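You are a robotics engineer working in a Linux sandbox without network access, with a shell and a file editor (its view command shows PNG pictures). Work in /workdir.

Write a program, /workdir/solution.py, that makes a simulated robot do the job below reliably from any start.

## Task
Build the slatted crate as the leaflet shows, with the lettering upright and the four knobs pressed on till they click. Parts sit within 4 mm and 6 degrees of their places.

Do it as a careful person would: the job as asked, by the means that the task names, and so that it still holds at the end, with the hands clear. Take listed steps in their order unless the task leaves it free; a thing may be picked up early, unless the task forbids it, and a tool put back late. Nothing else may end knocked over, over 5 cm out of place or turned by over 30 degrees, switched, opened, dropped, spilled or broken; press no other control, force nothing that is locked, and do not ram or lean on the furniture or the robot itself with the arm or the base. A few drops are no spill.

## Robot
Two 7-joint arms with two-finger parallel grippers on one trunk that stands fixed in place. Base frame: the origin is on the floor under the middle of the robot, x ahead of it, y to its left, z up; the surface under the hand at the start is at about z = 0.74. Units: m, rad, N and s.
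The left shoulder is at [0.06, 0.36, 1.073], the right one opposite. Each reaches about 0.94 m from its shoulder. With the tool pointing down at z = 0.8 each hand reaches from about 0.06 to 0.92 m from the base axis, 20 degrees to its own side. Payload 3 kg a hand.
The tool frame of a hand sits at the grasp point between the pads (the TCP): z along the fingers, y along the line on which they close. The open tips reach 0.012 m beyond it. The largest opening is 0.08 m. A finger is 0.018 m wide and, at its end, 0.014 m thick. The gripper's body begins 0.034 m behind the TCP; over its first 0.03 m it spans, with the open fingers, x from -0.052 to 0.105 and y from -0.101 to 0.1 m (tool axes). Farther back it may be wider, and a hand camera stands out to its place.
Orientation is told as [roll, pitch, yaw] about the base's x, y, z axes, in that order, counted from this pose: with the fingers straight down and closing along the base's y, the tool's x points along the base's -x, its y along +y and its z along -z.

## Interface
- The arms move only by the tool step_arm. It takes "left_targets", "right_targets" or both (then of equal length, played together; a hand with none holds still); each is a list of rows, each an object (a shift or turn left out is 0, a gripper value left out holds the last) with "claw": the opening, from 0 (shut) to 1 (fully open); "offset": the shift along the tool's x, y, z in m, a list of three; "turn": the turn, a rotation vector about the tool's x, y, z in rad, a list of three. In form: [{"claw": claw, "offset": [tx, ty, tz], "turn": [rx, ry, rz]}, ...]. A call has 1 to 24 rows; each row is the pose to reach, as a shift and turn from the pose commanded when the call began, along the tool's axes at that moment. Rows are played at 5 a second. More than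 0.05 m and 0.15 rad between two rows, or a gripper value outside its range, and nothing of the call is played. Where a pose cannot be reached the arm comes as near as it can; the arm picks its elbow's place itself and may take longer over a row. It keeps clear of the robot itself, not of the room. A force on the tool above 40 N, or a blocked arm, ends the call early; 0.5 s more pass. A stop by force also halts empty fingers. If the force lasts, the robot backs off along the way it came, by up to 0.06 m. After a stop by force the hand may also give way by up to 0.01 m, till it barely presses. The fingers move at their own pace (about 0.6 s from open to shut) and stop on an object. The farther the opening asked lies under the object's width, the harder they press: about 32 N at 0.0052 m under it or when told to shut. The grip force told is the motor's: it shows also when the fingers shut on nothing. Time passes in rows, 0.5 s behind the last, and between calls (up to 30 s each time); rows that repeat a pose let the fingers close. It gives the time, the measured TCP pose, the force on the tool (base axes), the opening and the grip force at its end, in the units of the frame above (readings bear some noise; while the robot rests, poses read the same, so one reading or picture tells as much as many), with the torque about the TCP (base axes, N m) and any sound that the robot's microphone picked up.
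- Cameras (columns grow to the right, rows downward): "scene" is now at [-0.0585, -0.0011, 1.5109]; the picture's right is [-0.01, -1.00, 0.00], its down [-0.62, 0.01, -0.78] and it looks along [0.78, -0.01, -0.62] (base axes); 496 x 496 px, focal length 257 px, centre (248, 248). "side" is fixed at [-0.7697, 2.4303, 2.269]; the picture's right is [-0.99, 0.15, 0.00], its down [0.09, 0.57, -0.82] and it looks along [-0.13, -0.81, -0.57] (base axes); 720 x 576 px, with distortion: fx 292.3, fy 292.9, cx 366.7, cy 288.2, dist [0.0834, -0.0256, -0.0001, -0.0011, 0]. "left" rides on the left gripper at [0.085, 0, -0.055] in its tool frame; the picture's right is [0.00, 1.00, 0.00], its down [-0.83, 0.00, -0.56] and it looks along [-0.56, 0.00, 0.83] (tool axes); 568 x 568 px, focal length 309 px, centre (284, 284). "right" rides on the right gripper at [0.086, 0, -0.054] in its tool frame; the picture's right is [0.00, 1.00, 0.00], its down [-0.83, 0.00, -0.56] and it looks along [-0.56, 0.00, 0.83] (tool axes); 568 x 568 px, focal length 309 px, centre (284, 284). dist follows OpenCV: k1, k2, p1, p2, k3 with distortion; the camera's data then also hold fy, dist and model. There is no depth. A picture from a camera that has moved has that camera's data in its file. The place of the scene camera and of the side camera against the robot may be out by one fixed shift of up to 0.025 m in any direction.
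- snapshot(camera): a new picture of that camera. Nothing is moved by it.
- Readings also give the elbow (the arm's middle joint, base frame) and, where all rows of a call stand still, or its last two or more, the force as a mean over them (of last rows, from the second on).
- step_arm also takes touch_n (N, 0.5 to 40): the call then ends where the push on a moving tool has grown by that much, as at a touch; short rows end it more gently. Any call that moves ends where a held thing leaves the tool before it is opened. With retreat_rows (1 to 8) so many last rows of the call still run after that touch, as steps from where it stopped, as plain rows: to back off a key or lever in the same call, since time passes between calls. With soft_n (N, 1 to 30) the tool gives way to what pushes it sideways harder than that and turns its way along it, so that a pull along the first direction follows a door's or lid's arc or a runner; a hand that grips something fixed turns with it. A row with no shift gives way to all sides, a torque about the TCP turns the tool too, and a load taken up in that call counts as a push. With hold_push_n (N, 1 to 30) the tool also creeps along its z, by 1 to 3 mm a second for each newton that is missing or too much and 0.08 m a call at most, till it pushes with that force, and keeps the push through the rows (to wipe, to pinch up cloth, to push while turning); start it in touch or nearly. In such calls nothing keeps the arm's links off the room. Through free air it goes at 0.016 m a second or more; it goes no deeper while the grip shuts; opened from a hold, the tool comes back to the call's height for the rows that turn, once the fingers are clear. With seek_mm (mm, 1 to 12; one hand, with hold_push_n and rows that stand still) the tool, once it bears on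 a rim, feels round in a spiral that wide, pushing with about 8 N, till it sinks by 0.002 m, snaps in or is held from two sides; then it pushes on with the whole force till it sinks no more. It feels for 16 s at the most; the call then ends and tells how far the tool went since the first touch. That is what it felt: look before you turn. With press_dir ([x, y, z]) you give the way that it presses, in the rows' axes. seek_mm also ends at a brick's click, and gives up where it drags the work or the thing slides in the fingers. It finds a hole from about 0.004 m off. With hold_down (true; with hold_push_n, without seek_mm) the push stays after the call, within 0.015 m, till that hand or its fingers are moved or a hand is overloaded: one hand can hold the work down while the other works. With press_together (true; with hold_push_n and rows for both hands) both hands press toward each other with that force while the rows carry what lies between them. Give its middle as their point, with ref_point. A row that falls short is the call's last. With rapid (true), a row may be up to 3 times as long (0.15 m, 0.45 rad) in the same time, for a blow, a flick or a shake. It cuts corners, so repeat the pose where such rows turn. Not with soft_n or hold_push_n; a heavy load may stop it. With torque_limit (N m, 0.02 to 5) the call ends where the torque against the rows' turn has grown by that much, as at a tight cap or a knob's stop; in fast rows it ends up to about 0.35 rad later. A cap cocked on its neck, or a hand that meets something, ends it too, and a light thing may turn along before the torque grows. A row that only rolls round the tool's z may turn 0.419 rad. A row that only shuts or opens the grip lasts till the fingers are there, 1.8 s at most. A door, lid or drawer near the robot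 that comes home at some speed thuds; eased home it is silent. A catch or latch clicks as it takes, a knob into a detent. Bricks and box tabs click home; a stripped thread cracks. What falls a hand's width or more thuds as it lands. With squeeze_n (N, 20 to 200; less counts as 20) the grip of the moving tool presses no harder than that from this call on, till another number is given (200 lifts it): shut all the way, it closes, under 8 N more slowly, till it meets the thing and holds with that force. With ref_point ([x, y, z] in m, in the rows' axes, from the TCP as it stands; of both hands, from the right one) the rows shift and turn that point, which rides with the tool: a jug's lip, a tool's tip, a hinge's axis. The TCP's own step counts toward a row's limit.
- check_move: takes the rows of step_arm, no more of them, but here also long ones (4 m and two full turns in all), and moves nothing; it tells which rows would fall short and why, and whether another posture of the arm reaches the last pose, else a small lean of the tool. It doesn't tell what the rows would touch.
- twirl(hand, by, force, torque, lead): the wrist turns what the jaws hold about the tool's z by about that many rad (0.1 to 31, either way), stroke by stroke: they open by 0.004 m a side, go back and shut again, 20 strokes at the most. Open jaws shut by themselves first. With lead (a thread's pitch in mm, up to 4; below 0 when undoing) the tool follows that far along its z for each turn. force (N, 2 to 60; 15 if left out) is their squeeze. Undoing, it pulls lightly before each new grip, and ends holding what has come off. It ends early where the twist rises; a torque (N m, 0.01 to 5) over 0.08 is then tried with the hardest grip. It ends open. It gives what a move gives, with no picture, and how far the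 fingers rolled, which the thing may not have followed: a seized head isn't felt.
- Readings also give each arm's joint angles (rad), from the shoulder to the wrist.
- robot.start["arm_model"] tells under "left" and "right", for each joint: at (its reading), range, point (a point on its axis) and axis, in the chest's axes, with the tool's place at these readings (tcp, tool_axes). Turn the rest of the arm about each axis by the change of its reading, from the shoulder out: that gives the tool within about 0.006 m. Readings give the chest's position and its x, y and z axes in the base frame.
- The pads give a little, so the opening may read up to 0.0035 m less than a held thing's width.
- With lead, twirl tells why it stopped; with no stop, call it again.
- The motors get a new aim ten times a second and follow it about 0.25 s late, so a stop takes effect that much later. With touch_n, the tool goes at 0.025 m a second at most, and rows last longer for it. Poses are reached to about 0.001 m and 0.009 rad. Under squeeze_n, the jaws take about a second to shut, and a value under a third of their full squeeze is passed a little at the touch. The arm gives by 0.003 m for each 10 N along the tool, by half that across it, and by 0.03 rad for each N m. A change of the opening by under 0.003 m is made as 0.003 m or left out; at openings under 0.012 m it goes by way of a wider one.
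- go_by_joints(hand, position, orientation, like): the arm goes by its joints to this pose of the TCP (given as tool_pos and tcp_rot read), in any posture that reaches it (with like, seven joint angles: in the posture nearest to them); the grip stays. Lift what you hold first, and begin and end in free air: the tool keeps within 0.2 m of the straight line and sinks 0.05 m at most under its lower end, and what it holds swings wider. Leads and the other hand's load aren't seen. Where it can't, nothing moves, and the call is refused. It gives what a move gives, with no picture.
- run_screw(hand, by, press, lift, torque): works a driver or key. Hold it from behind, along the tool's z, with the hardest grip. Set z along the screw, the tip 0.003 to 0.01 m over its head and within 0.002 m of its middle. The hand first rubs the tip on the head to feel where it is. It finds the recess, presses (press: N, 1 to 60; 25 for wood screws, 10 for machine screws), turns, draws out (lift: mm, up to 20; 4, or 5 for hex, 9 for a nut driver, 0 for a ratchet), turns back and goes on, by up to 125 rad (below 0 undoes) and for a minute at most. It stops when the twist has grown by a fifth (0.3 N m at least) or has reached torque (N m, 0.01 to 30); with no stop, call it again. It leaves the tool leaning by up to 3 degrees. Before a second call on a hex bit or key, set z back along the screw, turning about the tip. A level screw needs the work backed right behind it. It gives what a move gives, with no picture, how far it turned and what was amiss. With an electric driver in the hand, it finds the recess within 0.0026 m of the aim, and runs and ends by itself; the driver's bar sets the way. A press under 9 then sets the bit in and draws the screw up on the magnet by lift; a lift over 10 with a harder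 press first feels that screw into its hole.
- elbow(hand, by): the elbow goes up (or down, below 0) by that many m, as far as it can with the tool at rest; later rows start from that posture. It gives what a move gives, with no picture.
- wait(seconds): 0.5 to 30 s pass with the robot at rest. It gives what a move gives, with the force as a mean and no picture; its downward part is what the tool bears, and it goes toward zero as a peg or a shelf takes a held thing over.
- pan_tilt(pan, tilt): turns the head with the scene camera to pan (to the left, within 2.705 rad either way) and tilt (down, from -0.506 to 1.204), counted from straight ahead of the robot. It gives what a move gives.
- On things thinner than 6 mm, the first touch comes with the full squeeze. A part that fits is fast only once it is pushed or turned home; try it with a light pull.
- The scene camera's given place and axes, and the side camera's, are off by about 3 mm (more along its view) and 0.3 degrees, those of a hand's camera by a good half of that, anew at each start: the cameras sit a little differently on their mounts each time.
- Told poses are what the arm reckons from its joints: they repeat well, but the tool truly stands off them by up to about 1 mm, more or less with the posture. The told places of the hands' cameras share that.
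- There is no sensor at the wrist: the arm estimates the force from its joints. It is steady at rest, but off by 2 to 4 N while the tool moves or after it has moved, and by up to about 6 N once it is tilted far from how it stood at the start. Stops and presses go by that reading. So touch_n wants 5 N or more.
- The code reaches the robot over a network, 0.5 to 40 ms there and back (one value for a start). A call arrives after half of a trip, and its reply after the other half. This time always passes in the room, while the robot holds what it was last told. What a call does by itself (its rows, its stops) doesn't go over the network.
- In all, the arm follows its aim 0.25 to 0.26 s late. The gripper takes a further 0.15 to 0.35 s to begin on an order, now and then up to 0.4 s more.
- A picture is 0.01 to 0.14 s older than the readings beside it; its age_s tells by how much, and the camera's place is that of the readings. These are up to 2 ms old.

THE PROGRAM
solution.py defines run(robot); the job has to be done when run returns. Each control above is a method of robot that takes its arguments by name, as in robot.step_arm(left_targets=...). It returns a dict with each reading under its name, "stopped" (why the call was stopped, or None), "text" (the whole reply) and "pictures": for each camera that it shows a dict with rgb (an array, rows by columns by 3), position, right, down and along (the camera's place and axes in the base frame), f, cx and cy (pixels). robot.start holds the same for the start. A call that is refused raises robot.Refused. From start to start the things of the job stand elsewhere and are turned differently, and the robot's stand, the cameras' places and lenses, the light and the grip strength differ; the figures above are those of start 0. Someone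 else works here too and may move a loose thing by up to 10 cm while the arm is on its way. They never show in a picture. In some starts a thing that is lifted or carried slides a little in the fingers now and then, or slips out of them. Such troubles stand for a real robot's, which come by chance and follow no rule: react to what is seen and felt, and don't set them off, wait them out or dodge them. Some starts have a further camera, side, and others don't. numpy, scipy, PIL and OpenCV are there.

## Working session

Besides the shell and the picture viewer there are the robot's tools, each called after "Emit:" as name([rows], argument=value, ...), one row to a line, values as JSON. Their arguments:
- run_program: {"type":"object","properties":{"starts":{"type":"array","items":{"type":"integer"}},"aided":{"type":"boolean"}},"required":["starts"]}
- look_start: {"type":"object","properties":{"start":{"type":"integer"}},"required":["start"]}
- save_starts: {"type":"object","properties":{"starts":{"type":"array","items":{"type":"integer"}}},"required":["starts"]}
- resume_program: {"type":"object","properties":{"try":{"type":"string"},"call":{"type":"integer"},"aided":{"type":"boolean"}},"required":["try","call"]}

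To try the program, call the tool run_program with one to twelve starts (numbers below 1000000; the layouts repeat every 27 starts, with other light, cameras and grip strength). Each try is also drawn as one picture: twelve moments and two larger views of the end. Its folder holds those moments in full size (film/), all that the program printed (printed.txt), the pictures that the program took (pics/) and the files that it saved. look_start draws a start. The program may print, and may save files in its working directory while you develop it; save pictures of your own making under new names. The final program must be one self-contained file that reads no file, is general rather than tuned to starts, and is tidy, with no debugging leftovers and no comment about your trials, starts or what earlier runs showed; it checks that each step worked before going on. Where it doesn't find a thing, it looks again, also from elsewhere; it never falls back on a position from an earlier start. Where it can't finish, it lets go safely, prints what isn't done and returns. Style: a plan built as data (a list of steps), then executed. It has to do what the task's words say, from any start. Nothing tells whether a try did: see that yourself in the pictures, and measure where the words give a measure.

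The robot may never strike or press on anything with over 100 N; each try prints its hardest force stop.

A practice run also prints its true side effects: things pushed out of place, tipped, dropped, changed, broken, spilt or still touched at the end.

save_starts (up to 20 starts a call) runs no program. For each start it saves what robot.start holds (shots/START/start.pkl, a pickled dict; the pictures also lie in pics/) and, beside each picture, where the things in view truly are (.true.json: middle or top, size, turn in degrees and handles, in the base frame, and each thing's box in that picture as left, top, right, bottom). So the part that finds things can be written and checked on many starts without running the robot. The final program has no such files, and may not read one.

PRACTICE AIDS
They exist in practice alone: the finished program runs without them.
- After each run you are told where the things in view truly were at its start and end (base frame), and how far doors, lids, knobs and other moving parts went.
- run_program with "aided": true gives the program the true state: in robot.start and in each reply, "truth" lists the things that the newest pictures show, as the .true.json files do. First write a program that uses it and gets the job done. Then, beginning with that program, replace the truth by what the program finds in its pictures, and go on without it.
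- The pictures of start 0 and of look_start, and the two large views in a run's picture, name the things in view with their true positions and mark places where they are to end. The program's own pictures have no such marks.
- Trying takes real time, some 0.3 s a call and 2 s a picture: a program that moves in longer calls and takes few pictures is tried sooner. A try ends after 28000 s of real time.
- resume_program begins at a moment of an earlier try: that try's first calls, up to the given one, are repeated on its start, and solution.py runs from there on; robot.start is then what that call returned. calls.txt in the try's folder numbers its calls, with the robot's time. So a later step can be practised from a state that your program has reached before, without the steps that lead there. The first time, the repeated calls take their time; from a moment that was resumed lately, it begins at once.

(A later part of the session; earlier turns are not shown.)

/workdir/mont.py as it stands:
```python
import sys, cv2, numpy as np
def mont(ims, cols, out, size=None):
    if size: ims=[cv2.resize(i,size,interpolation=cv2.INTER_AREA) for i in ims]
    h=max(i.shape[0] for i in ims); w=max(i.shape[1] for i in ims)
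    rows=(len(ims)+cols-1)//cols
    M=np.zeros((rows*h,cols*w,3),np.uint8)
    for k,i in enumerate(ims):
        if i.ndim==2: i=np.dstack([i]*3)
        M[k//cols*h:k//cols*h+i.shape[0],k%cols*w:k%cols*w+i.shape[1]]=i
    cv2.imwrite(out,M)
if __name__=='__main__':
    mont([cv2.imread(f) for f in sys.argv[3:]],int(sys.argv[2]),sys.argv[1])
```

View /workdir/tmp/m.png

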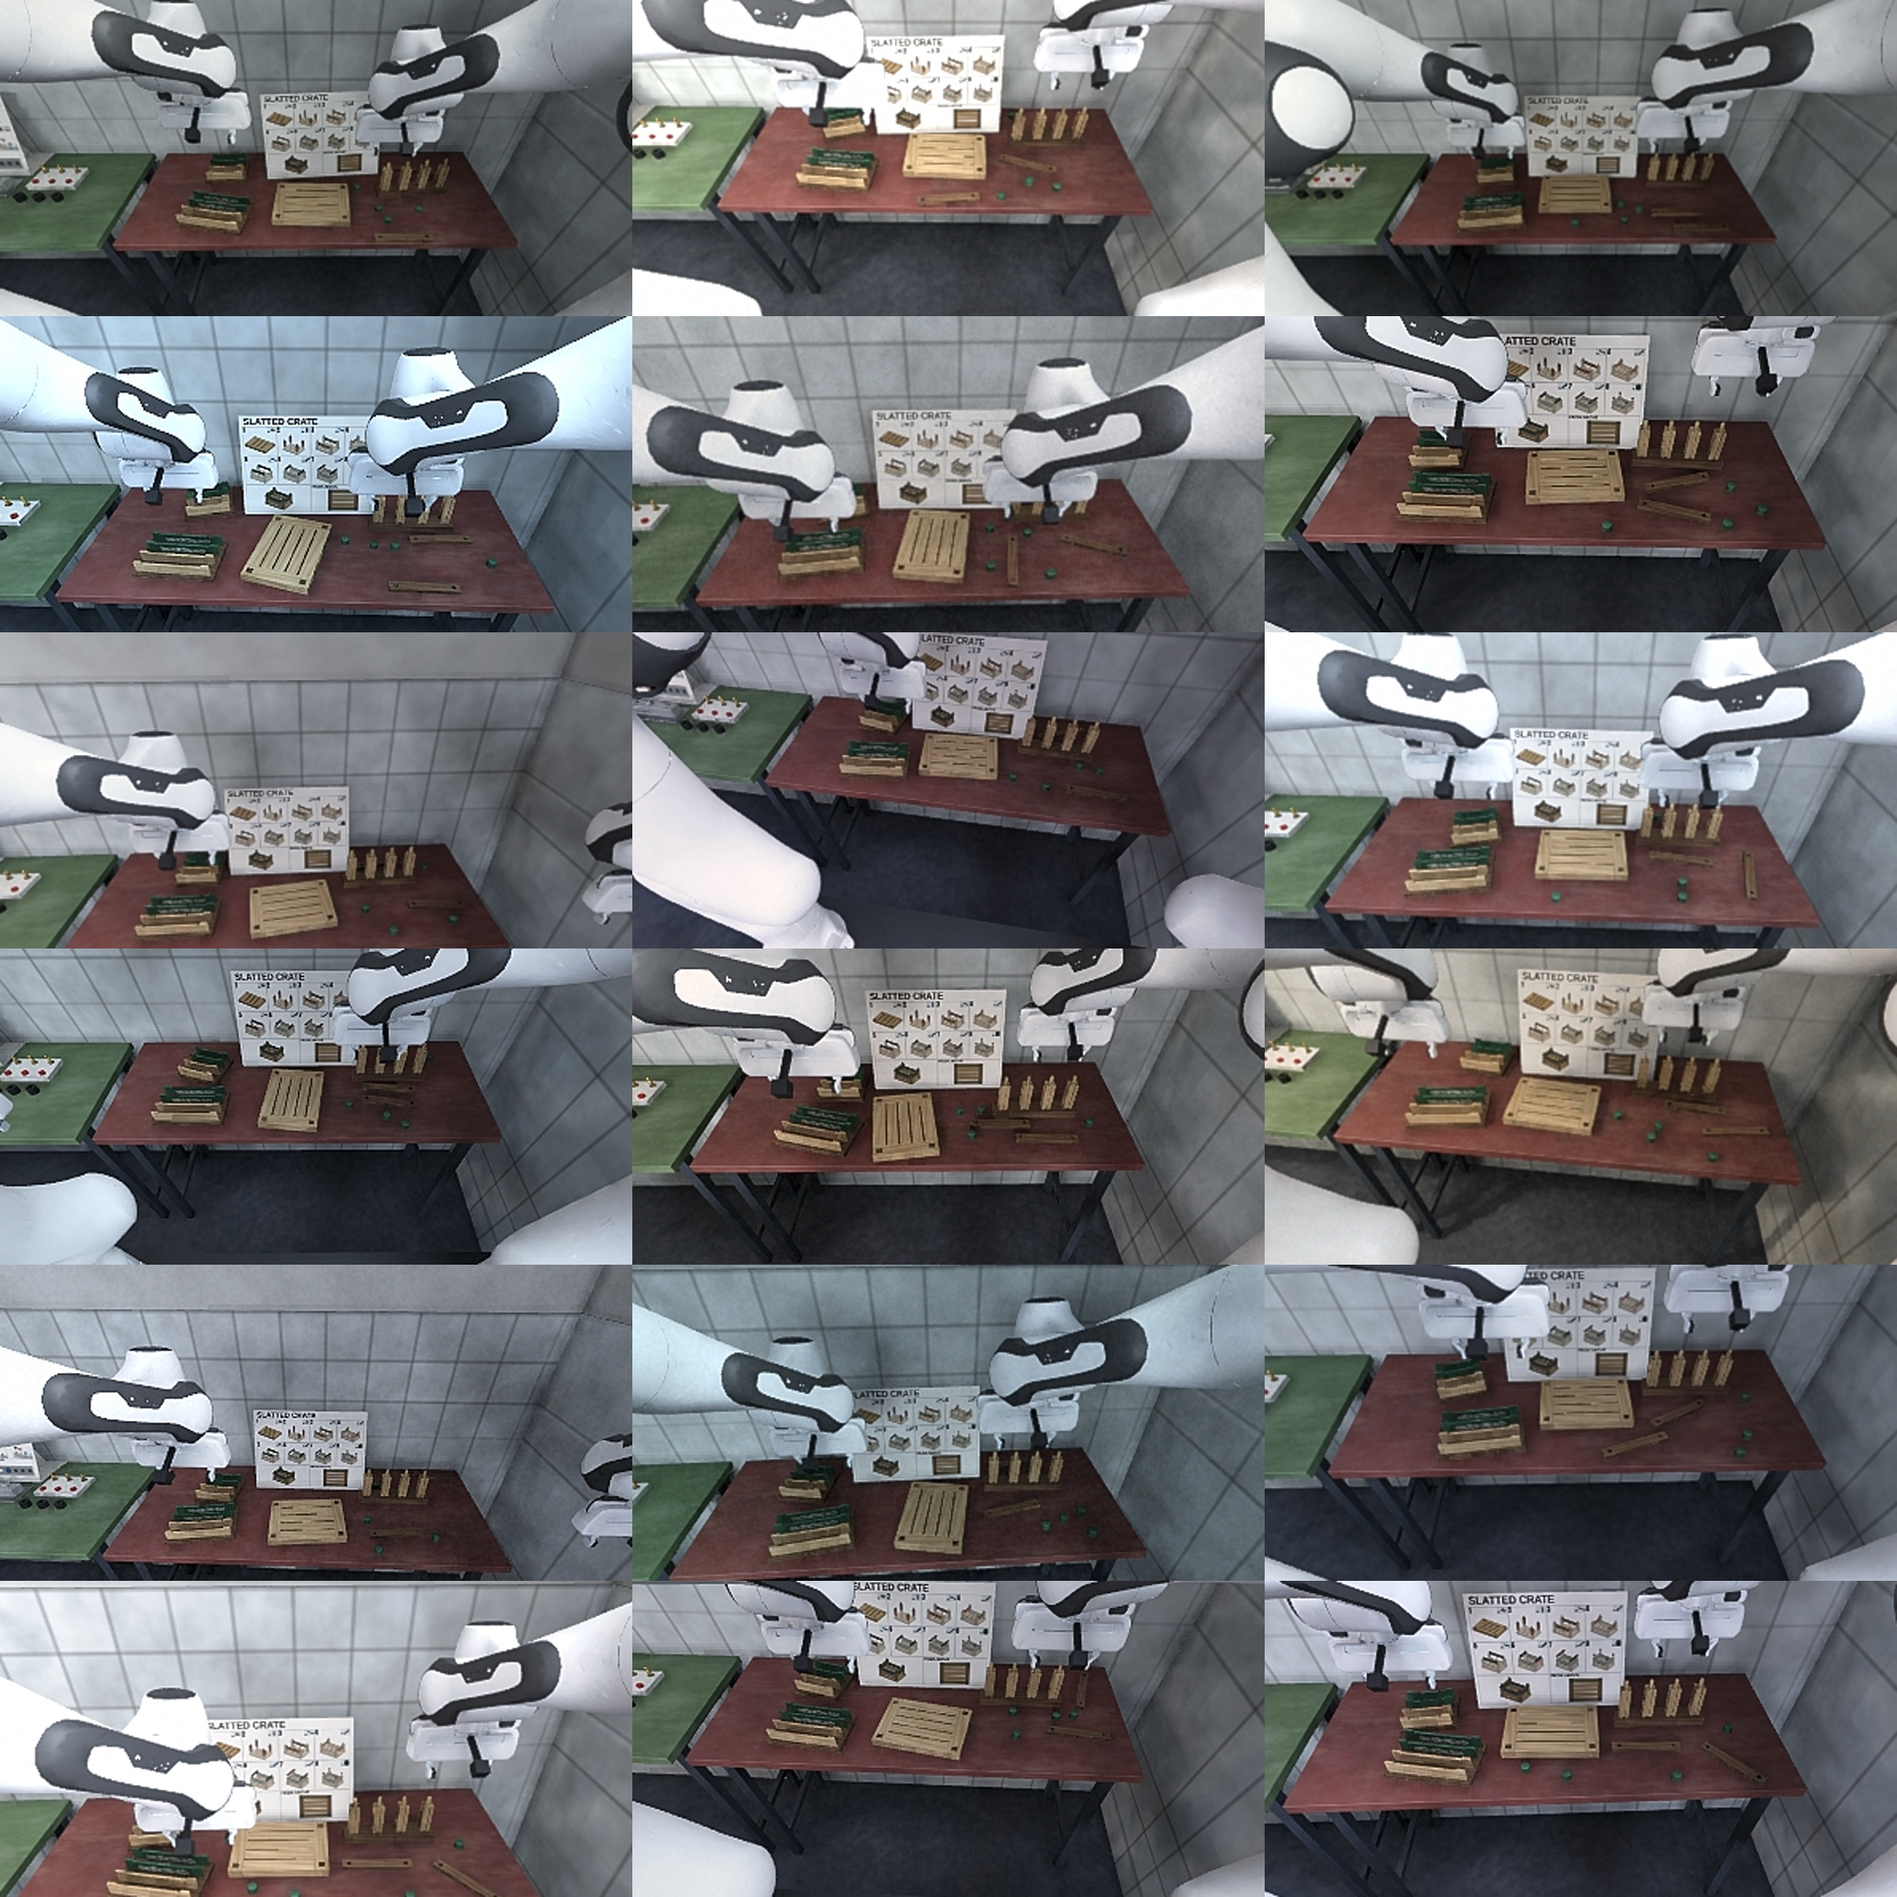

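```bash
cd /workdir; cat > xlib.py <<'E'
import numpy as np, cv2, pickle, time
from scipy.spatial.transform import Rotation as Rot
R0=np.diag([-1.,1.,-1.])
def rpy(r,p,y): return Rot.from_euler('xyz',[r,p,y]).as_matrix()@R0
class X:
    def __init__(s,robot):
        s.r=robot; s.last=robot.start; s.log=[]
    def pose(s,h):
        return np.array(s.last[h+'_tool_pos']), rpy(*s.last[h+'_tcp_rot'])
    def call(s,name,**k):
        r=getattr(s.r,name)(**k)
        s.last={**s.last,**r}
        return r
    def move(s,h,p,R=None,claw=None,step=0.045,**k):
        for it in range(6):
            p0,Ra=s.pose(h)
            if R is None: R=Ra
            d=Ra.T@(np.array(p)-p0); w=Rot.from_matrix(Ra.T@R).as_rotvec()
            n=max(1,int(np.ceil(max(np.linalg.norm(d)/step,np.linalg.norm(w)/0.14))))
            rows=[dict(offset=list(d*i/n),turn=list(w*i/n)) for i in range(1,n+1)][:24]
            if claw is not None:
                for q in rows: q['claw']=claw
            r=s.call('step_arm',**{h+'_targets':rows},**k)
            if n<=24 or r['stopped']: break
        print(h,'to',np.round(p,4),'at',r[h+'_tool_pos'],r[h+'_tcp_rot'],'F',r[h+'_force'],'w',r[h+'_grip_width'],r['stopped'],list(r['pictures']))
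        return r
    def snap(s,c):
        r=s.call('snapshot',camera=c)
        s.log.append(dict(cam=c,pic=r['pictures'][c],state={k:v for k,v in s.last.items() if k not in('pictures',)}))
        return r['pictures'][c]
    def save(s):
        pickle.dump(s.log,open('log.pkl','wb'))
E
cat xlib.py - > solution.py <<'E'
def run(robot):
    x=X(robot)
    print(robot.start.get('truth'))
    r=x.move('right',[0.45,-0.35,1.05]); print(r['text']); print(r.keys())
    x.move('left',[0.62,0.1,1.02],rpy(0,-0.6,0)); x.snap('left'); print(x.last['text'])
    for z in (1.07,0.97,0.88):
        for y in (0.15,-0.05):
            x.move('left',[0.80+(z-0.97)*0.25,y,z+0.02],rpy(0,-0.6,0)); x.snap('left')
    x.move('left',[0.55,0.35,1.0],rpy(0,0,0))
    x.move('left',[0.53,0.35,0.83],rpy(0,0,0)); x.snap('left')
    x.move('left',[0.63,0.35,0.83],rpy(0,0,0)); x.snap('left')
    x.move('left',[0.75,0.38,0.83],rpy(0,0,0)); x.snap('left')
    x.move('left',[0.65,0.40,0.85],rpy(0,0,-1.5)); x.snap('left')
    x.move('left',[0.65,0.40,1.0],rpy(0,0,0))
    x.move('right',[0.68,-0.25,0.92],rpy(0,-0.3,0)); x.snap('right')
    x.move('right',[0.76,-0.25,0.92],rpy(0,0.3,0)); x.snap('right')
    x.move('right',[0.68,-0.25,0.92],rpy(0,-0.3,0))
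    x.move('right',[0.70,-0.25,0.84],rpy(0,-0.8,0)); x.snap('right')
    x.move('right',[0.65,-0.2,0.80],rpy(0,0,0)); x.snap('right')
    x.move('right',[0.65,-0.05,0.85],rpy(0,0,0))
    x.move('right',[0.65,-0.05,0.80],rpy(0,0,0)); x.snap('right')
    x.move('right',[0.67,0.05,0.90],rpy(0,0.2,0)); x.snap('right')
    x.move('right',[0.58,0.11,0.78],rpy(0,0,0)); x.snap('right')
    x.save()
E
```

```text
(no output)
```

Emit:
run_program(starts=[0], aided=true)

```text
start 0: the program ran to its end; ended at 38 s after 41 calls; force stops 0; side effects: none; picture: runs/003_start0/film.png
truly, at the start (base frame, m): slatted crate floor middle [0.729, 0.048, 0.752], turned -92.0 degrees; corner post middle [0.773, -0.152, 0.81], turned -89.0 degrees; corner post middle [0.774, -0.218, 0.81], turned -89.0 degrees; corner post middle [0.775, -0.284, 0.81], turned -89.0 degrees; corner post middle [0.775, -0.35, 0.81], turned -89.0 degrees; long plain slat middle [0.578, 0.348, 0.766], turned -101.0 degrees; long plain slat middle [0.615, 0.341, 0.766], turned -101.0 degrees; long green slat middle [0.653, 0.334, 0.766], turned -101.0 degrees; long green slat middle [0.69, 0.327, 0.766], turned -101.0 degrees; short plain slat middle [0.76, 0.385, 0.766], turned -85.0 degrees; short plain slat middle [0.797, 0.389, 0.766], turned -85.0 degrees; short green slat middle [0.835, 0.392, 0.766], turned -85.0 degrees; short green slat middle [0.873, 0.396, 0.766], turned -85.0 degrees; carrying bar middle [0.594, -0.412, 0.746], turned 42.0 degrees; carrying bar middle [0.661, -0.202, 0.746], turned -92.0 degrees; post knob middle [0.596, 0.113, 0.75], turned -15.0 degrees
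truly, at the end (base frame, m): slatted crate floor middle [0.729, 0.048, 0.752], turned -92.0 degrees; corner post middle [0.773, -0.152, 0.81], turned -89.0 degrees; corner post middle [0.774, -0.218, 0.81], turned -89.0 degrees; corner post middle [0.775, -0.284, 0.81], turned -89.0 degrees; corner post middle [0.775, -0.35, 0.81], turned -89.0 degrees; long plain slat middle [0.578, 0.348, 0.766], turned -101.0 degrees; long plain slat middle [0.615, 0.341, 0.766], turned -101.0 degrees; long green slat middle [0.653, 0.334, 0.766], turned -101.0 degrees; long green slat middle [0.69, 0.327, 0.766], turned -101.0 degrees; short plain slat middle [0.76, 0.385, 0.766], turned -85.0 degrees; short plain slat middle [0.797, 0.389, 0.766], turned -85.0 degrees; short green slat middle [0.835, 0.392, 0.766], turned -85.0 degrees; short green slat middle [0.873, 0.396, 0.766], turned -85.0 degrees; carrying bar middle [0.594, -0.412, 0.746], turned 42.0 degrees; carrying bar middle [0.661, -0.202, 0.746], turned -92.0 degrees; post knob middle [0.596, 0.113, 0.75], turned -15.0 degrees

left to [0.62 0.1  1.02] at [0.6195, 0.1006, 1.0206] [-0.004, -0.602, 0.007] F [-1.4, 0.4, 0.2] w 0.08 None []
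taken
left to [0.825 0.15  1.09 ] at [0.8252, 0.1483, 1.09] [-0.002, -0.597, -0.005] F [-2.5, -1.1, 1.3] w 0.08 None []
left to [ 0.825 -0.05   1.09 ] at [0.8255, -0.0505, 1.0889] [0.002, -0.599, -0.001] F [-1.2, 0.2, -0.2] w 0.08 None []
left to [0.8  0.15 0.99] at [0.7996, 0.1503, 0.9904] [0.0, -0.602, -0.004] F [-0.9, -0.4, 1.1] w 0.08 None []
left to [ 0.8  -0.05  0.99] at [0.8016, -0.0503, 0.9891] [0.005, -0.597, 0.0] F [-1.2, 0.4, -0.5] w 0.08 None []
left to [0.7775 0.15   0.9   ] at [0.7767, 0.1507, 0.9002] [0.002, -0.606, -0.002] F [-1.9, -0.4, 1.1] w 0.08 None []
left to [ 0.7775 -0.05    0.9   ] at [0.7796, -0.0491, 0.9014] [-0.005, -0.595, 0.011] F [0.1, -0.3, 0.5] w 0.08 None []
left to [0.55 0.35 1.  ] at [0.5511, 0.3493, 0.9995] [-0.002, -0.007, -0.002] F [-1.0, -0.7, 0.3] w 0.08 None []
left to [0.53 0.35 0.83] at [0.5288, 0.3511, 0.8306] [0.002, 0.004, -0.002] F [-0.2, 0.3, 0.8] w 0.08 None []
left to [0.63 0.35 0.83] at [0.6306, 0.35, 0.8291] [0.002, 0.007, -0.002] F [-0.6, 0.8, 1.3] w 0.08 None []
left to [0.75 0.38 0.83] at [0.7496, 0.3805, 0.8314] [0.0, 0.0, -0.002] F [-1.6, -0.6, 0.4] w 0.08 None []
left to [0.65 0.4  0.85] at [0.6498, 0.3997, 0.8486] [0.005, -0.004, -1.503] F [-0.6, 0.7, 1.7] w 0.08 None []
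left to [0.65 0.4  1.  ] at [0.6497, 0.3993, 1.0004] [0.002, -0.004, 0.009] F [-1.5, 0.0, -1.1] w 0.08 None []
right to [ 0.68 -0.25  0.92] at [0.6796, -0.2501, 0.9206] [0.002, -0.295, -0.003] F [0.5, -0.2, -0.2] w 0.08 None []
right to [ 0.76 -0.25  0.92] at [0.7601, -0.2496, 0.9195] [0.0, 0.297, 0.004] F [-0.8, -0.1, -0.8] w 0.08 None []
right to [ 0.68 -0.25  0.92] at [0.6803, -0.2496, 0.9203] [0.0, -0.307, 0.0] F [0.4, -0.7, -0.8] w 0.08 None []
right to [ 0.7  -0.25  0.84] at [0.6996, -0.2509, 0.8398] [0.002, -0.796, -0.005] F [0.9, -0.1, -0.8] w 0.08 None []
right to [ 0.65 -0.2   0.8 ] at [0.6492, -0.1999, 0.8003] [-0.009, 0.001, 0.004] F [-0.6, -0.2, -0.9] w 0.08 None []
right to [ 0.65 -0.05  0.85] at [0.6505, -0.0508, 0.8502] [0.005, 0.004, 0.0] F [0.1, -0.1, -0.2] w 0.08 None []
right to [ 0.65 -0.05  0.8 ] at [0.6512, -0.0493, 0.7999] [0.0, 0.0, 0.002] F [-0.3, 0.5, 0.2] w 0.08 None []
right to [0.67 0.05 0.9 ] at [0.6684, 0.0496, 0.9002] [-0.001, 0.195, -0.002] F [-0.4, -0.4, -1.8] w 0.08 None []
right to [0.58 0.11 0.78] at [0.5809, 0.1105, 0.7808] [0.002, -0.002, -0.001] F [-0.1, -1.1, 0.2] w 0.08 None []
```

```bash
cd /workdir; ls runs/003_start0 runs/003_start0/*/; grep -v '^left to\|^right to' runs/003_start0/printed.txt | cut -c1-700; head -c 1500 runs/003_start0/calls.txt; python3 -c "
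from mont import *
import pickle
L=pickle.load(open('runs/003_start0/log.pkl','rb'))
ims=[l['pic']['rgb'][::-1,::-1,::-1] for l in L]
mont(ims[1:7],2,'tmp/m.png')
cv2.imwrite('tmp/a.png',cv2.resize(ims[0],None,fx=2,fy=2,interpolation=cv2.INTER_CUBIC))
mont(ims[7:],4,'tmp/b.png')
"
```

```text
runs/003_start0:
calls.txt
film
film.png
log.pkl
pics
printed.txt
solution.py

runs/003_start0/film/:
00_0s.png
01_6s.png
02_6s.png
03_13s.png
04_18s.png
05_18s.png
06_24s.png
07_24s.png
08_30s.png
09_35s.png
10_35s.png
11_38s.png

runs/003_start0/pics/:
000_left.json
000_left.png
000_right.json
000_right.png
000_scene.json
000_scene.png
000_side.json
000_side.png
003_left.json
003_left.png
005_left.json
005_left.png
008_left.json
008_left.png
010_left.json
010_left.png
012_left.json
012_left.png
014_left.json
014_left.png
017_left.json
017_left.png
020_left.json
020_left.png
023_left.json
023_left.png
025_left.json
025_left.png
027_left.json
027_left.png
031_right.json
031_right.png
033_right.json
033_right.png
037_right.json
037_right.png
039_right.json
039_right.png
043_right.json
043_right.png
045_right.json
045_right.png
047_right.json
047_right.png
[{'name': 'slatted crate floor', 'centre': [0.729, 0.048, 0.752], 'size': [0.252, 0.182, 0.024], 'yaw': -92.0, 'tilt': 0, 'foot_top_z': [0.74, 0.764]}, {'name': 'corner post', 'centre': [0.773, -0.152, 0.81], 'size': [0.026, 0.026, 0.134], 'yaw': -89.0, 'tilt': 0, 'foot_top_z': [0.743, 0.877]}, {'name': 'corner post', 'centre': [0.774, -0.218, 0.81], 'size': [0.026, 0.026, 0.134], 'yaw': -89.0, 'tilt': 0, 'foot_top_z': [0.743, 0.877]}, {'name': 'corner post', 'centre': [0.775, -0.284, 0.81], 'size': [0.026, 0.026, 0.134], 'yaw': -89.0, 'tilt': 0, 'foot_top_z': [0.743, 0.877]}, {'name': 'corner post', 'centre': [0.775, -0.35, 0.81],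 'size': [0.026, 0.026, 0.134], 'yaw': -89.0, 'tilt': 0, 'foo
t: 1.4
left_tool_pos: [0.5913, 0.3275, 1.0738]
left_tcp_rot: [0.0, 0.0, -0.003]
left_force: [-0.7, 0.7, -0.4]
left_wrist_torque: [-0.02, -0.14, 0.05]
left_grip_width: 0.08
left_finger_force: 0.0
left_joint angles: [0.051, -0.047, 0.01, 2.117, 0.002, 1.072, 0.058]
left_elbow: [0.128, 0.3559, 1.392]
right_tool_pos: [0.4504, -0.3501, 1.0497]
right_tcp_rot: [0.003, -0.002, 0.0]
right_force: [0.2, 0.6, -0.2]
right_wrist_torque: [-0.09, -0.02, 0.06]
right_grip_width: 0.08
right_finger_force: 0.2
right_joint angles: [0.12, -0.463, -0.093, 2.597, -0.045, 1.005, 0.061]
right_elbow: [-0.006, -0.3758, 1.392]
right joints allow a turn about the tool's z of: [2.967, -4.538]
chest position: [0.0002, 0.0001, 1.073]
chest axes: [[1.0, -0.0001, -0.0002], [0.0001, 1.0, -0.0001], [0.0002, 0.0001, 1.0]]
head pan, tilt: [-0.01, 0.674]
dict_keys(['stopped', 'text', 't', 'left_tool_pos', 'left_tcp_rot', 'left_force', 'left_wrist_torque', 'left_grip_width', 'left_finger_force', 'left_joint angles', 'left_elbow', 'right_tool_pos', 'right_tcp_rot', 'right_force', 'right_wrist_torque', 'right_grip_width', 'right_finger_force', 'right_joint angles', 'right_elbow', "right joints allow a turn about the tool's z of", 'chest position', 'chest axes', 'head pan, tilt', 'truth', 'pictures'])
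taken
1 1.4 s step_arm
2 3.1 s step_arm
3 3.1 s snapshot
4 4.6 s step_arm
5 4.6 s snapshot
6 6.3 s step_arm
7 6.3 s snapshot
8 8.1 s step_arm
9 8.1 s snapshot
10 9.7 s step_arm
11 9.7 s snapshot
12 11.2 s step_arm
13 11.2 s snapshot
14 12.7 s step_arm
15 12.7 s snapshot
16 15.4 s step_arm
17 16.8 s step_arm
18 16.8 s snapshot
19 17.9 s step_arm
20 17.9 s snapshot
21 19.0 s step_arm
22 19.0 s snapshot
23 21.7 s step_arm
24 21.7 s snapshot
25 24.4 s step_arm
26 26.4 s step_arm
27 26.4 s snapshot
28 28.0 s step_arm
29 28.0 s snapshot
30 29.6 s step_arm
31 31.0 s step_arm
32 31.0 s snapshot
33 32.7 s step_arm
34 32.7 s snapshot
35 34.1 s step_arm
36 35.0 s step_arm
37 35.0 s snapshot
38 36.3 s step_arm
39 36.3 s snapshot
40 37.6 s step_arm
41 37.6 s snapshot
```

View /workdir/tmp/m.png

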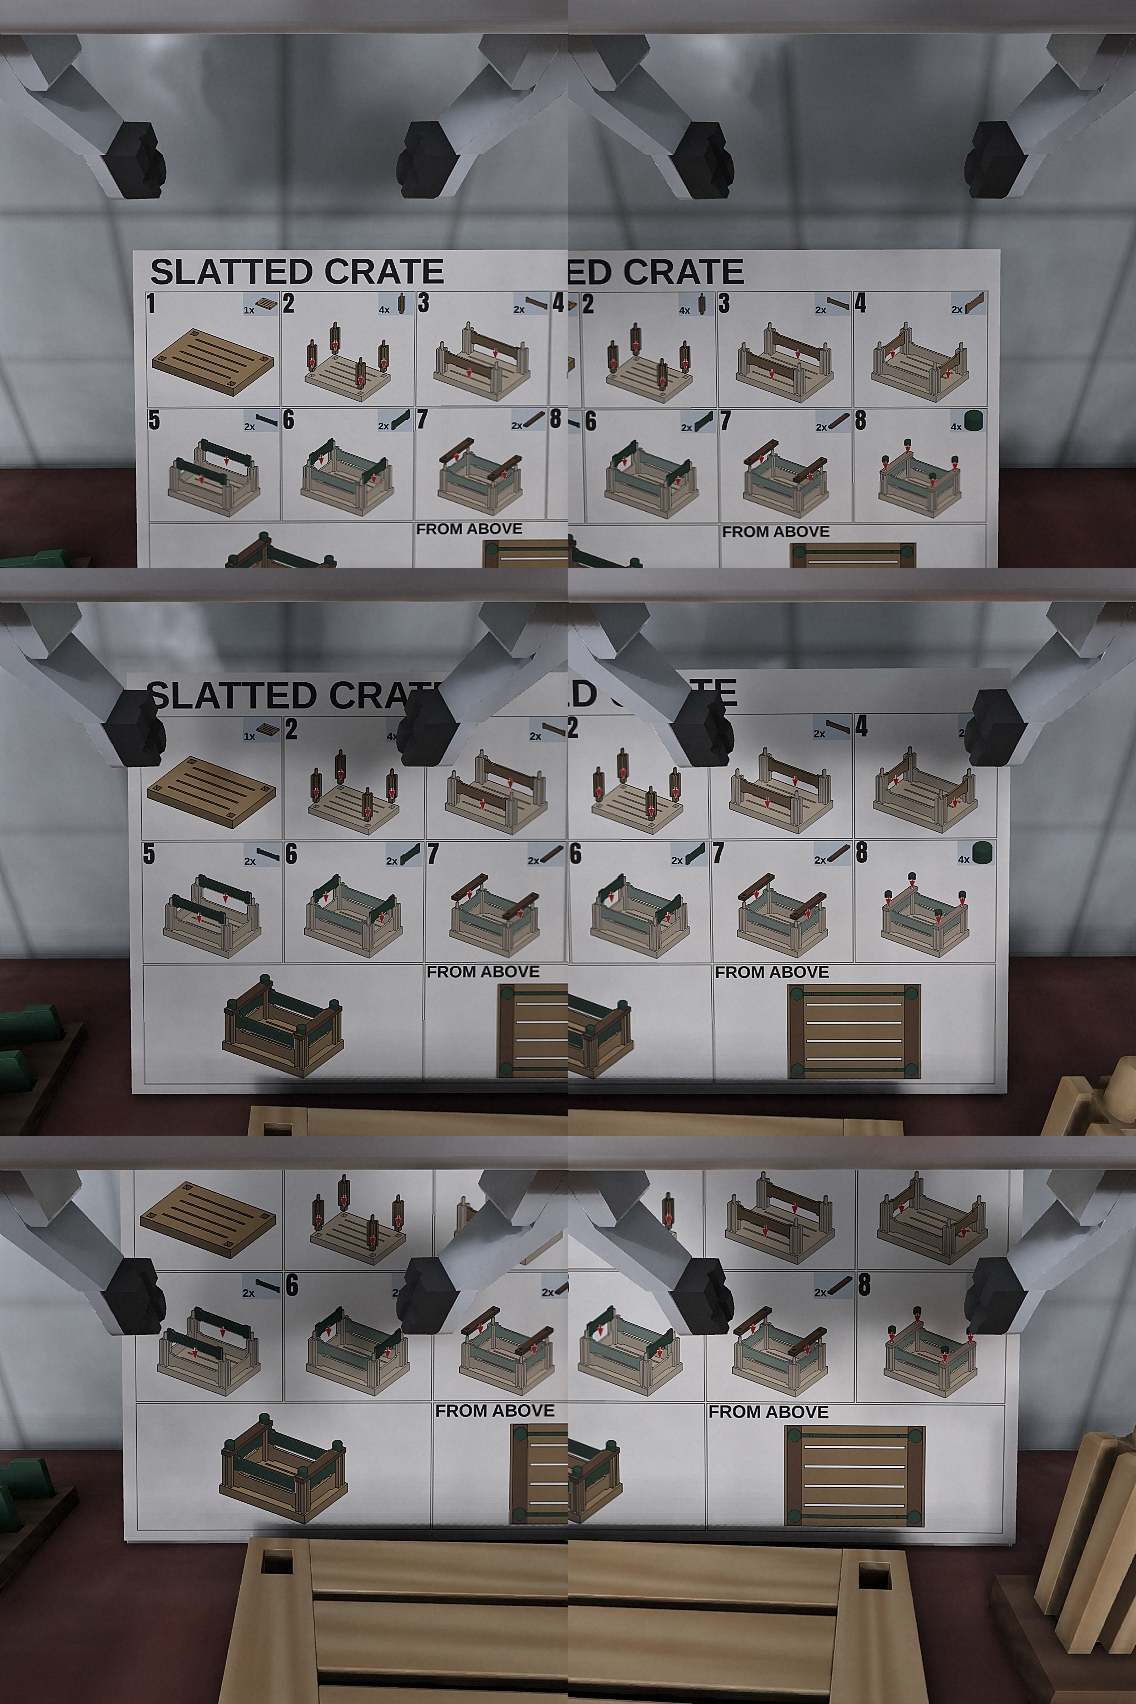

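View /workdir/tmp/b.png

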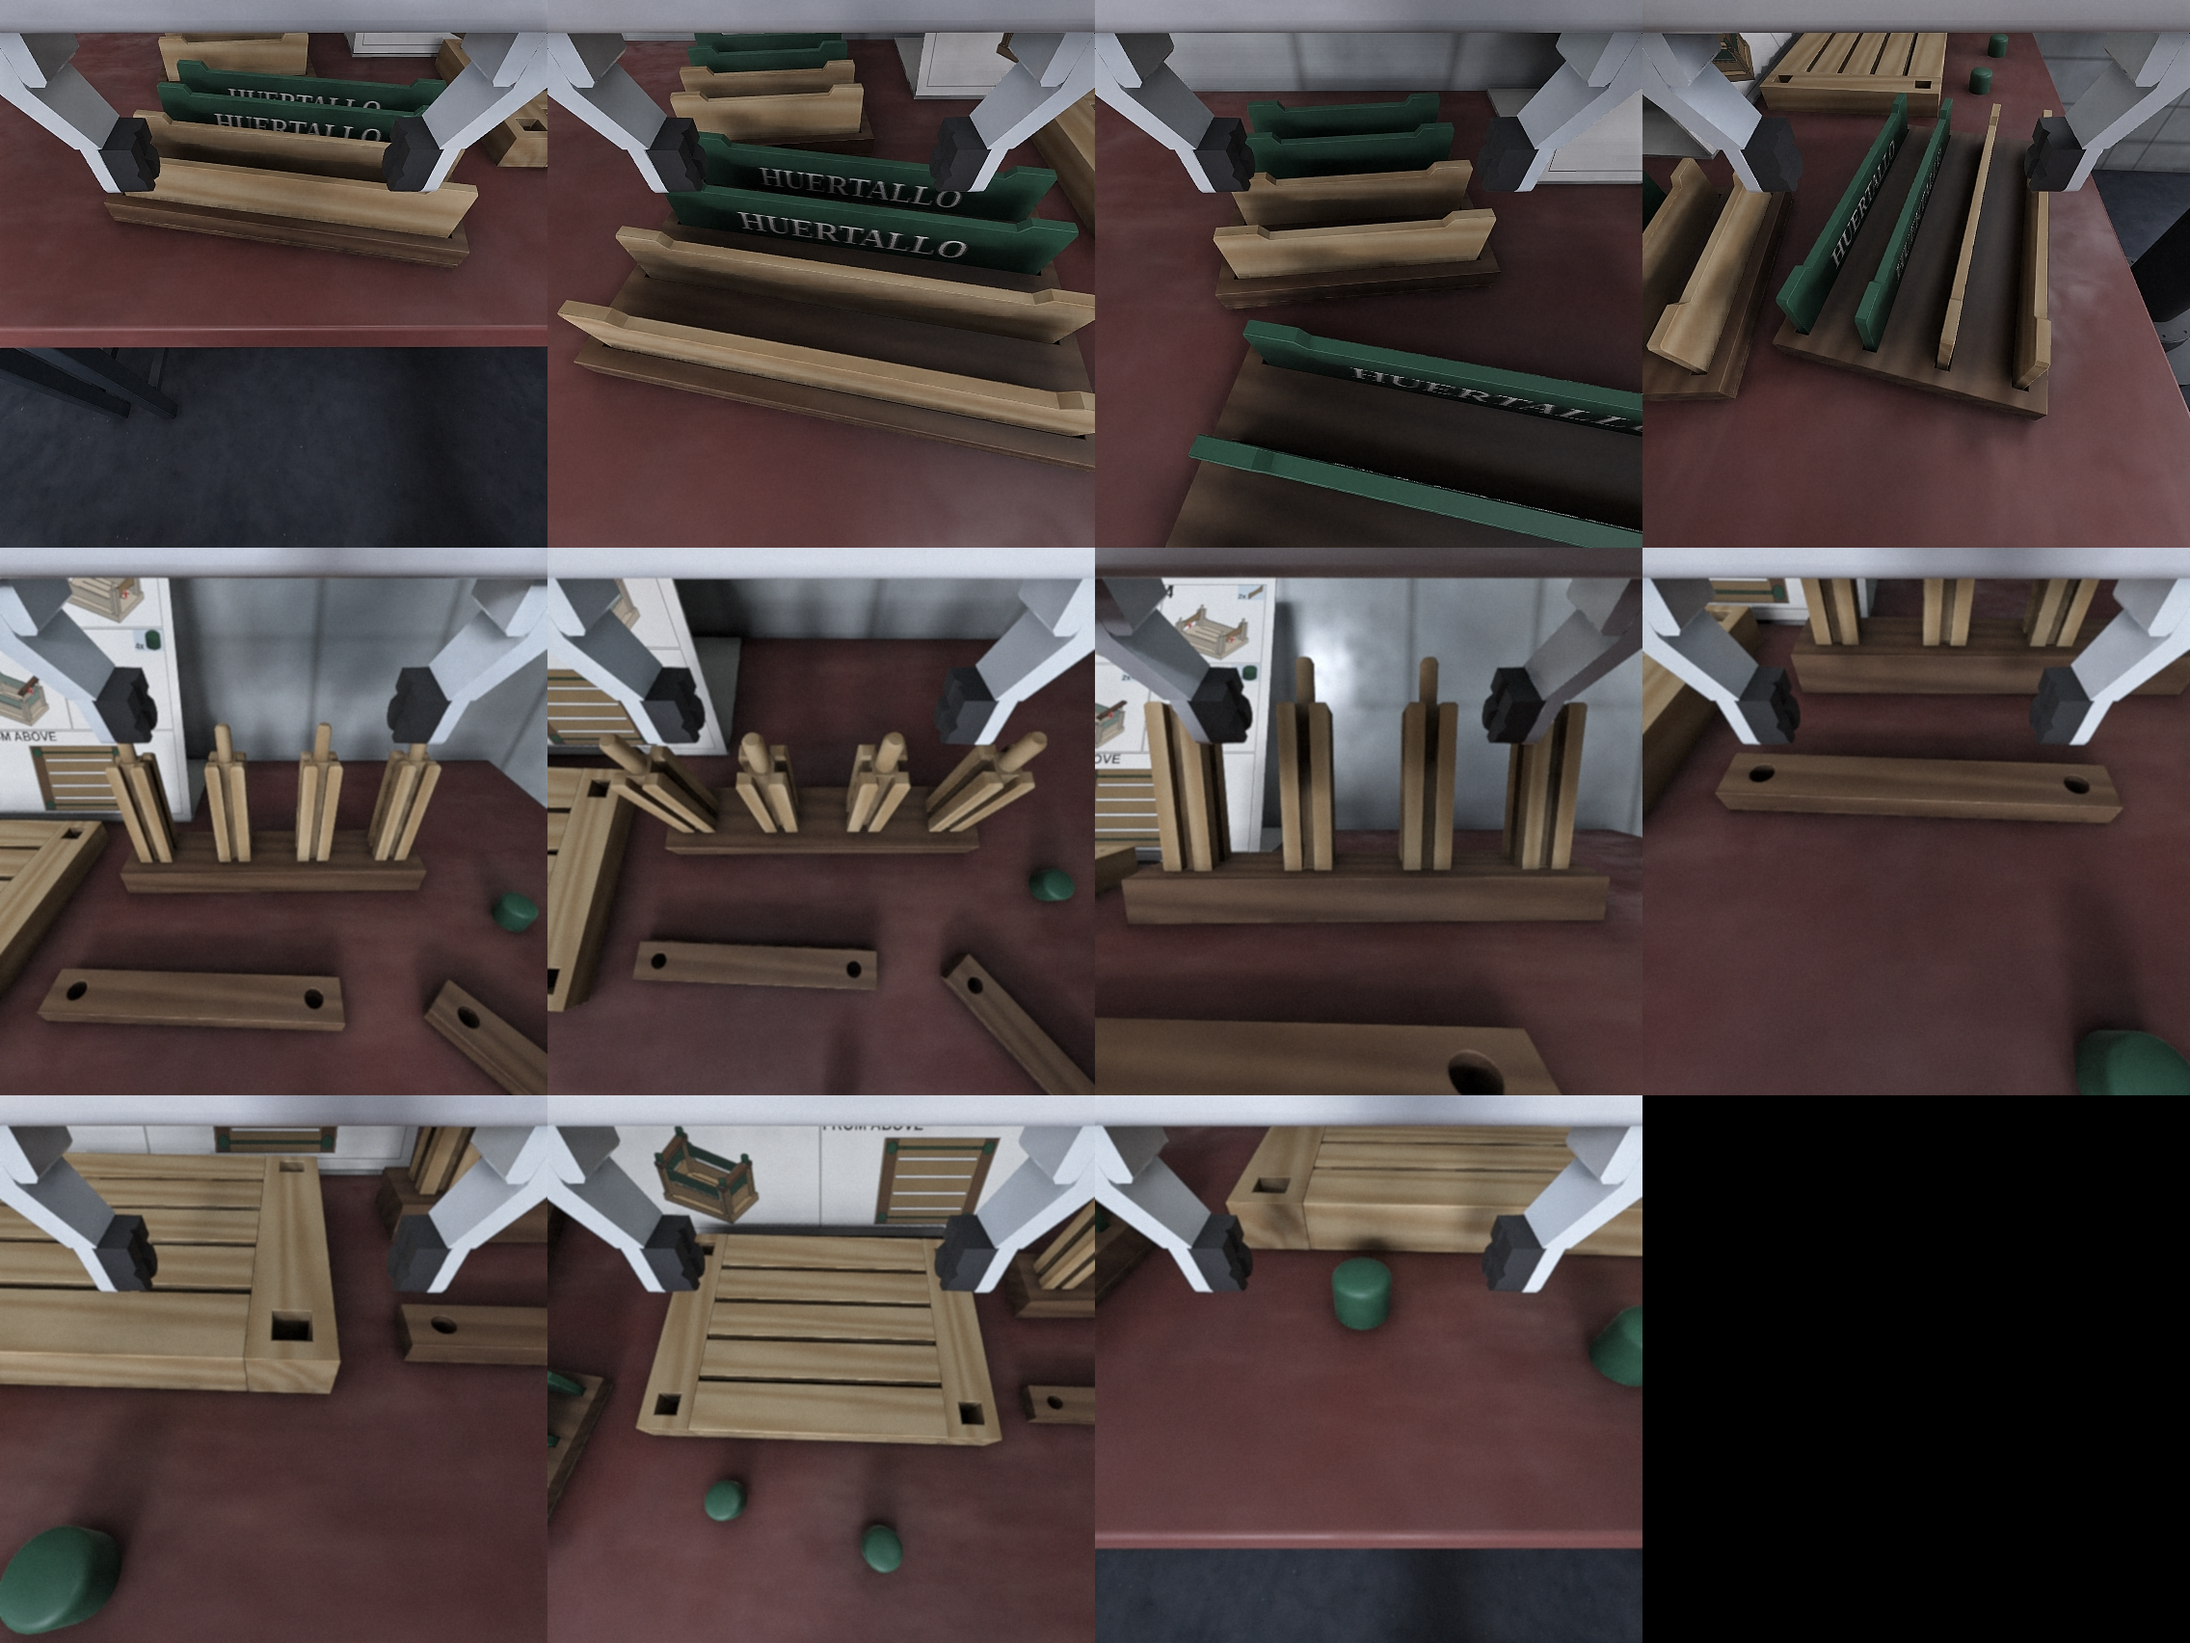

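```bash
cd /workdir; python3 - <<'E'
import pickle, numpy as np, cv2
from xlib import *
L=pickle.load(open('runs/003_start0/log.pkl','rb'))
def hit(p,u,v,z):
    d=p['along']+p['right']*(u-p['cx'])/p['f']+p['down']*(v-p['cy'])/p['f']
    return p['position']+d*(z-p['position'][2])/d[2]
def ortho(p,c,yaw,z,hx,hy,res):
    X,Y=np.meshgrid(np.arange(-hx,hx,res),np.arange(hy,-hy,-res))
    P=np.stack([c[0]+np.cos(yaw)*X-np.sin(yaw)*Y,c[1]+np.sin(yaw)*X+np.cos(yaw)*Y,X*0+z],-1)-p['position']
    w=P@p['along']; u=P@p['right']/w*p['f']+p['cx']-.5; v=P@p['down']/w*p['f']+p['cy']-.5
    return cv2.remap(p['rgb'][:,:,::-1].copy(),u.astype('f4'),v.astype('f4'),cv2.INTER_CUBIC)
a=ortho(L[16]['pic'],(0.729,0.048),np.radians(-92),0.764,0.14,0.1,0.0004)
b=ortho(L[14]['pic'],(0.661,-0.202),np.radians(-92),0.752,0.14,0.03,0.0004)
cv2.imwrite('tmp/a.png',np.vstack([a,b]))
for s in range(8):
    d=pickle.load(open(f'shots/{s}/start.pkl','rb'))
    for h in('left','right'):
        p=d['pictures'][h]; R=rpy(*d[h+'_tcp_rot'])
        print(s,h,np.round(R.T@(p['position']-d[h+'_tool_pos']),4),np.round(R.T@p['right'],4),np.round(R.T@p['along'],4),d[h+'_tool_pos'],d[h+'_tcp_rot'])
for l in L[::3]:
    h=l['cam'];d=l['state'];p=l['pic'];R=rpy(*d[h+'_tcp_rot'])
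    print(h,np.round(R.T@(p['position']-d[h+'_tool_pos']),4),np.round(R.T@p['right'],4),np.round(R.T@p['along'],4))
E
```

```text
0 left [ 0.0846 -0.0005 -0.0541] [7.e-04 1.e+00 0.e+00] [-5.622e-01  4.000e-04  8.271e-01] [0.591, 0.3274, 1.0741] [0.0, 0.0, -0.003]
0 right [ 0.0856  0.0002 -0.0553] [2.e-03 1.e+00 2.e-04] [-0.5616  0.001   0.8274] [0.495, -0.1932, 0.9874] [0.0, 0.0, -0.002]
1 left [ 0.0852 -0.0005 -0.0543] [-1.e-03  1.e+00 -9.e-04] [-5.627e-01  2.000e-04  8.266e-01] [0.5431, 0.3584, 1.0698] [0.001, 0.0, 0.0]
1 right [ 0.0847  0.0002 -0.0554] [-1.3e-03  1.0e+00 -2.0e-04] [-5.633e-01 -5.000e-04  8.263e-01] [0.644, -0.1973, 1.0214] [0.0, 0.0, 0.0]
2 left [ 0.0848 -0.0006 -0.054 ] [6.e-04 1.e+00 0.e+00] [-5.628e-01  3.000e-04  8.266e-01] [0.5514, 0.3738, 0.9993] [0.0, 0.0, -0.002]
2 right [ 0.0851  0.0003 -0.0555] [-4.e-04  1.e+00 -6.e-04] [-5.628e-01  2.000e-04  8.265e-01] [0.4106, -0.5921, 0.9854] [-0.002, -0.002, -0.002]
3 left [ 0.0852 -0.0006 -0.0544] [0.0011 1.     0.0011] [-5.636e-01 -4.000e-04  8.260e-01] [0.6082, 0.2553, 1.0123] [0.0, 0.0, -0.002]
3 right [ 0.0854 -0.0003 -0.0552] [1.1e-03 1.0e+00 8.0e-04] [-5.639e-01 -1.000e-04  8.259e-01] [0.5871, -0.2447, 1.0593] [0.0, 0.0, -0.002]
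4 left [ 0.0849 -0.0006 -0.0544] [1.9e-03 1.0e+00 5.0e-04] [-5.616e-01  7.000e-04  8.273e-01] [0.6263, 0.2528, 1.0616] [0.0, -0.002, 0.002]
4 right [ 0.0847  0.0002 -0.0556] [2.3e-03 1.0e+00 1.0e-04] [-0.5624  0.0012  0.8269] [0.6195, -0.1937, 1.058] [0.0, 0.0, 0.0]
5 left [ 0.0847 -0.0005 -0.0543] [ 0.0011  1.     -0.0015] [-0.563   0.0019  0.8265] [0.5438, 0.329, 1.008] [0.0, 0.0, 0.0]
5 right [ 0.0847  0.0004 -0.0558] [ 8.0e-04  1.0e+00 -1.5e-03] [-0.5628  0.0016  0.8266] [0.6446, -0.2453, 0.9965] [0.0, -0.003, 0.002]
6 left [ 0.0846 -0.0007 -0.0543] [-7.e-04  1.e+00  6.e-04] [-0.5624 -0.0009  0.8268] [0.4954, 0.2269, 1.0206] [0.0, 0.0, -0.003]
6 right [ 0.0853  0.0001 -0.0553] [1.e-04 1.e+00 5.e-04] [-5.627e-01 -3.000e-04  8.266e-01] [0.6438, -0.1815, 1.0538] [0.0, 0.0, 0.0]
7 left [ 0.085  -0.0004 -0.0541] [-1.6e-03  1.0e+00 -7.0e-04] [-5.634e-01 -3.000e-04  8.262e-01] [0.6005, 0.2716, 1.0655] [0.0, 0.0, 0.0]
7 right [ 0.085   0.0001 -0.0555] [-1.8e-03  1.0e+00 -7.0e-04] [-5.634e-01 -5.000e-04  8.261e-01] [0.589, -0.3101, 1.045] [0.0, 0.0, 0.0]
left [ 0.0851 -0.0008 -0.0545] [ 6.0e-04  1.0e+00 -2.2e-03] [-0.5626  0.0023  0.8268]
left [ 0.0851 -0.0008 -0.0545] [ 0.0017  1.     -0.0019] [-0.5622  0.0025  0.827 ]
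left [ 0.0851 -0.0007 -0.0542] [ 5.e-04  1.e+00 -3.e-04] [-5.625e-01  5.000e-04  8.268e-01]
left [ 0.0849 -0.0008 -0.0544] [ 1.e-03  1.e+00 -7.e-04] [-0.5629  0.0012  0.8265]
right [ 0.0856  0.0001 -0.0552] [ 1.7e-03  1.0e+00 -5.0e-04] [-0.562   0.0014  0.8272]
right [ 0.0856  0.0004 -0.0552] [ 2.e-04  1.e+00 -3.e-04] [-5.620e-01  3.000e-04  8.271e-01]
```

View /workdir/tmp/a.png

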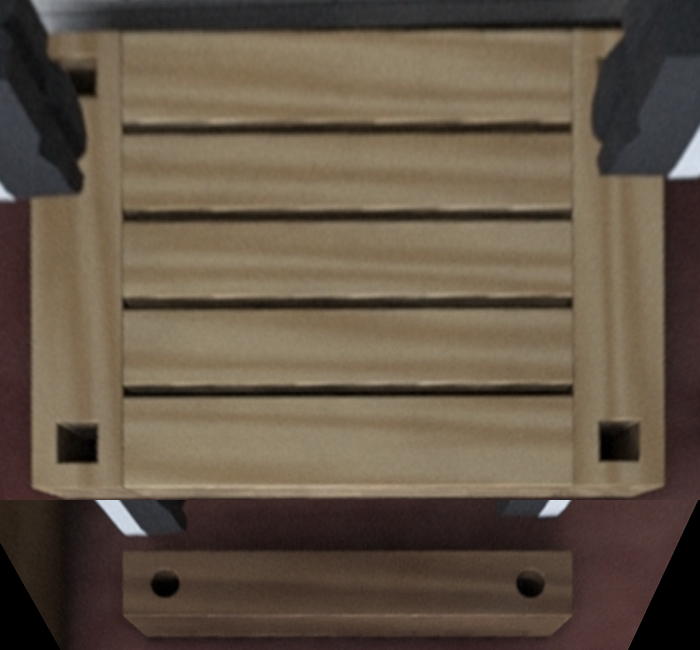

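```bash
cd /workdir; cat >> xlib.py <<'E'
    def grip(s,h,c,**k):
        r=s.call('step_arm',**{h+'_targets':[dict(claw=c)]*2},**k)
        print(h,'grip',r[h+'_grip_width'],r[h+'_finger_force'],r[h+'_tool_pos'],r[h+'_force'],r['stopped'])
        return r
    def fine(s,h,p,R,**k):
        s.move(h,p,R,**k); return s.move(h,p,R,**k)
E
cat xlib.py - > solution.py <<'E'
def run(robot):
    x=X(robot)
    R=rpy(0,0,np.radians(1))
    x.move('right',[0.773,-0.152,0.93],R)
    x.snap('right')
    x.fine('right',[0.773,-0.152,0.848],R); x.snap('right')
    x.grip('right',0); x.snap('right')
    x.move('right',[0.773,-0.152,0.90],R,step=0.01); x.snap('right')
    x.move('right',[0.773,-0.152,1.0],R)
    x.move('right',[0.55,-0.10,1.08],rpy(0,0,0)); x.snap('right')
    # left camera looks along -y
    x.move('left',[0.55,0.30,1.0],rpy(0,0,-1.57))
    x.move('left',[0.55,0.04,1.04],rpy(0,-0.97,-1.57)); x.snap('left')
    x.move('left',[0.55,-0.05,1.02],rpy(0,-0.97,-1.57)); x.snap('left')
    x.move('left',[0.55,0.10,1.04],rpy(0,-0.97,-1.57))
    x.move('left',[0.55,0.35,1.04],rpy(0,0,-1.57))
    R=rpy(0,0,np.radians(-2))
    x.move('right',[0.6523,-0.0574,0.95],R)
    x.fine('right',[0.6523,-0.0574,0.875],R); x.snap('right')
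    r=x.move('right',[0.6523,-0.0574,0.84],R,step=0.004,touch_n=6); print(r['text']); x.snap('right')
    p,_=x.pose('right')
    r=x.move('right',p+[-0.07,0,0],R,step=0.004,touch_n=12); print(r['text']); x.snap('right')
    p,_=x.pose('right')
    x.grip('right',1); x.move('right',p+[0,0,0.1]); x.snap('right')
    x.move('right',[0.5,-0.35,1.0])
    x.move('left',[p[0],p[1]+0.02,0.96],rpy(0,0,-1.57))
    x.move('left',[p[0],p[1]+0.0,0.90],rpy(0,0,-1.57)); x.snap('left')
    x.move('left',[p[0],p[1]-0.045,0.90],rpy(0,0.3,-1.57)); x.snap('left')
    x.move('left',[p[0]+0.03,p[1]-0.03,0.89],rpy(0,0,-0.8)); x.snap('left')
    x.move('left',[0.55,0.35,1.0],rpy(0,0,-1.57))
    R=rpy(0,0,np.radians(-101))
    x.move('left',[0.653,0.334,0.83],R,claw=0.35); x.snap('left')
    x.fine('left',[0.653,0.334,0.775],R); x.snap('left')
    x.grip('left',0); x.snap('left')
    x.move('left',[0.653,0.334,0.83],R,step=0.01); x.snap('left')
    x.move('left',[0.5,0.1,1.05],rpy(0,0,0)); x.snap('left')
    x.move('right',[0.5,-0.3,1.0],rpy(0,0,1.57))
    x.move('right',[0.5,-0.02,1.05],rpy(0,-0.97,1.57)); x.snap('right')
    x.move('right',[0.57,0.06,1.03],rpy(0,-0.97,1.57)); x.snap('right')
    x.save()
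E
```

```text
(no output)
```

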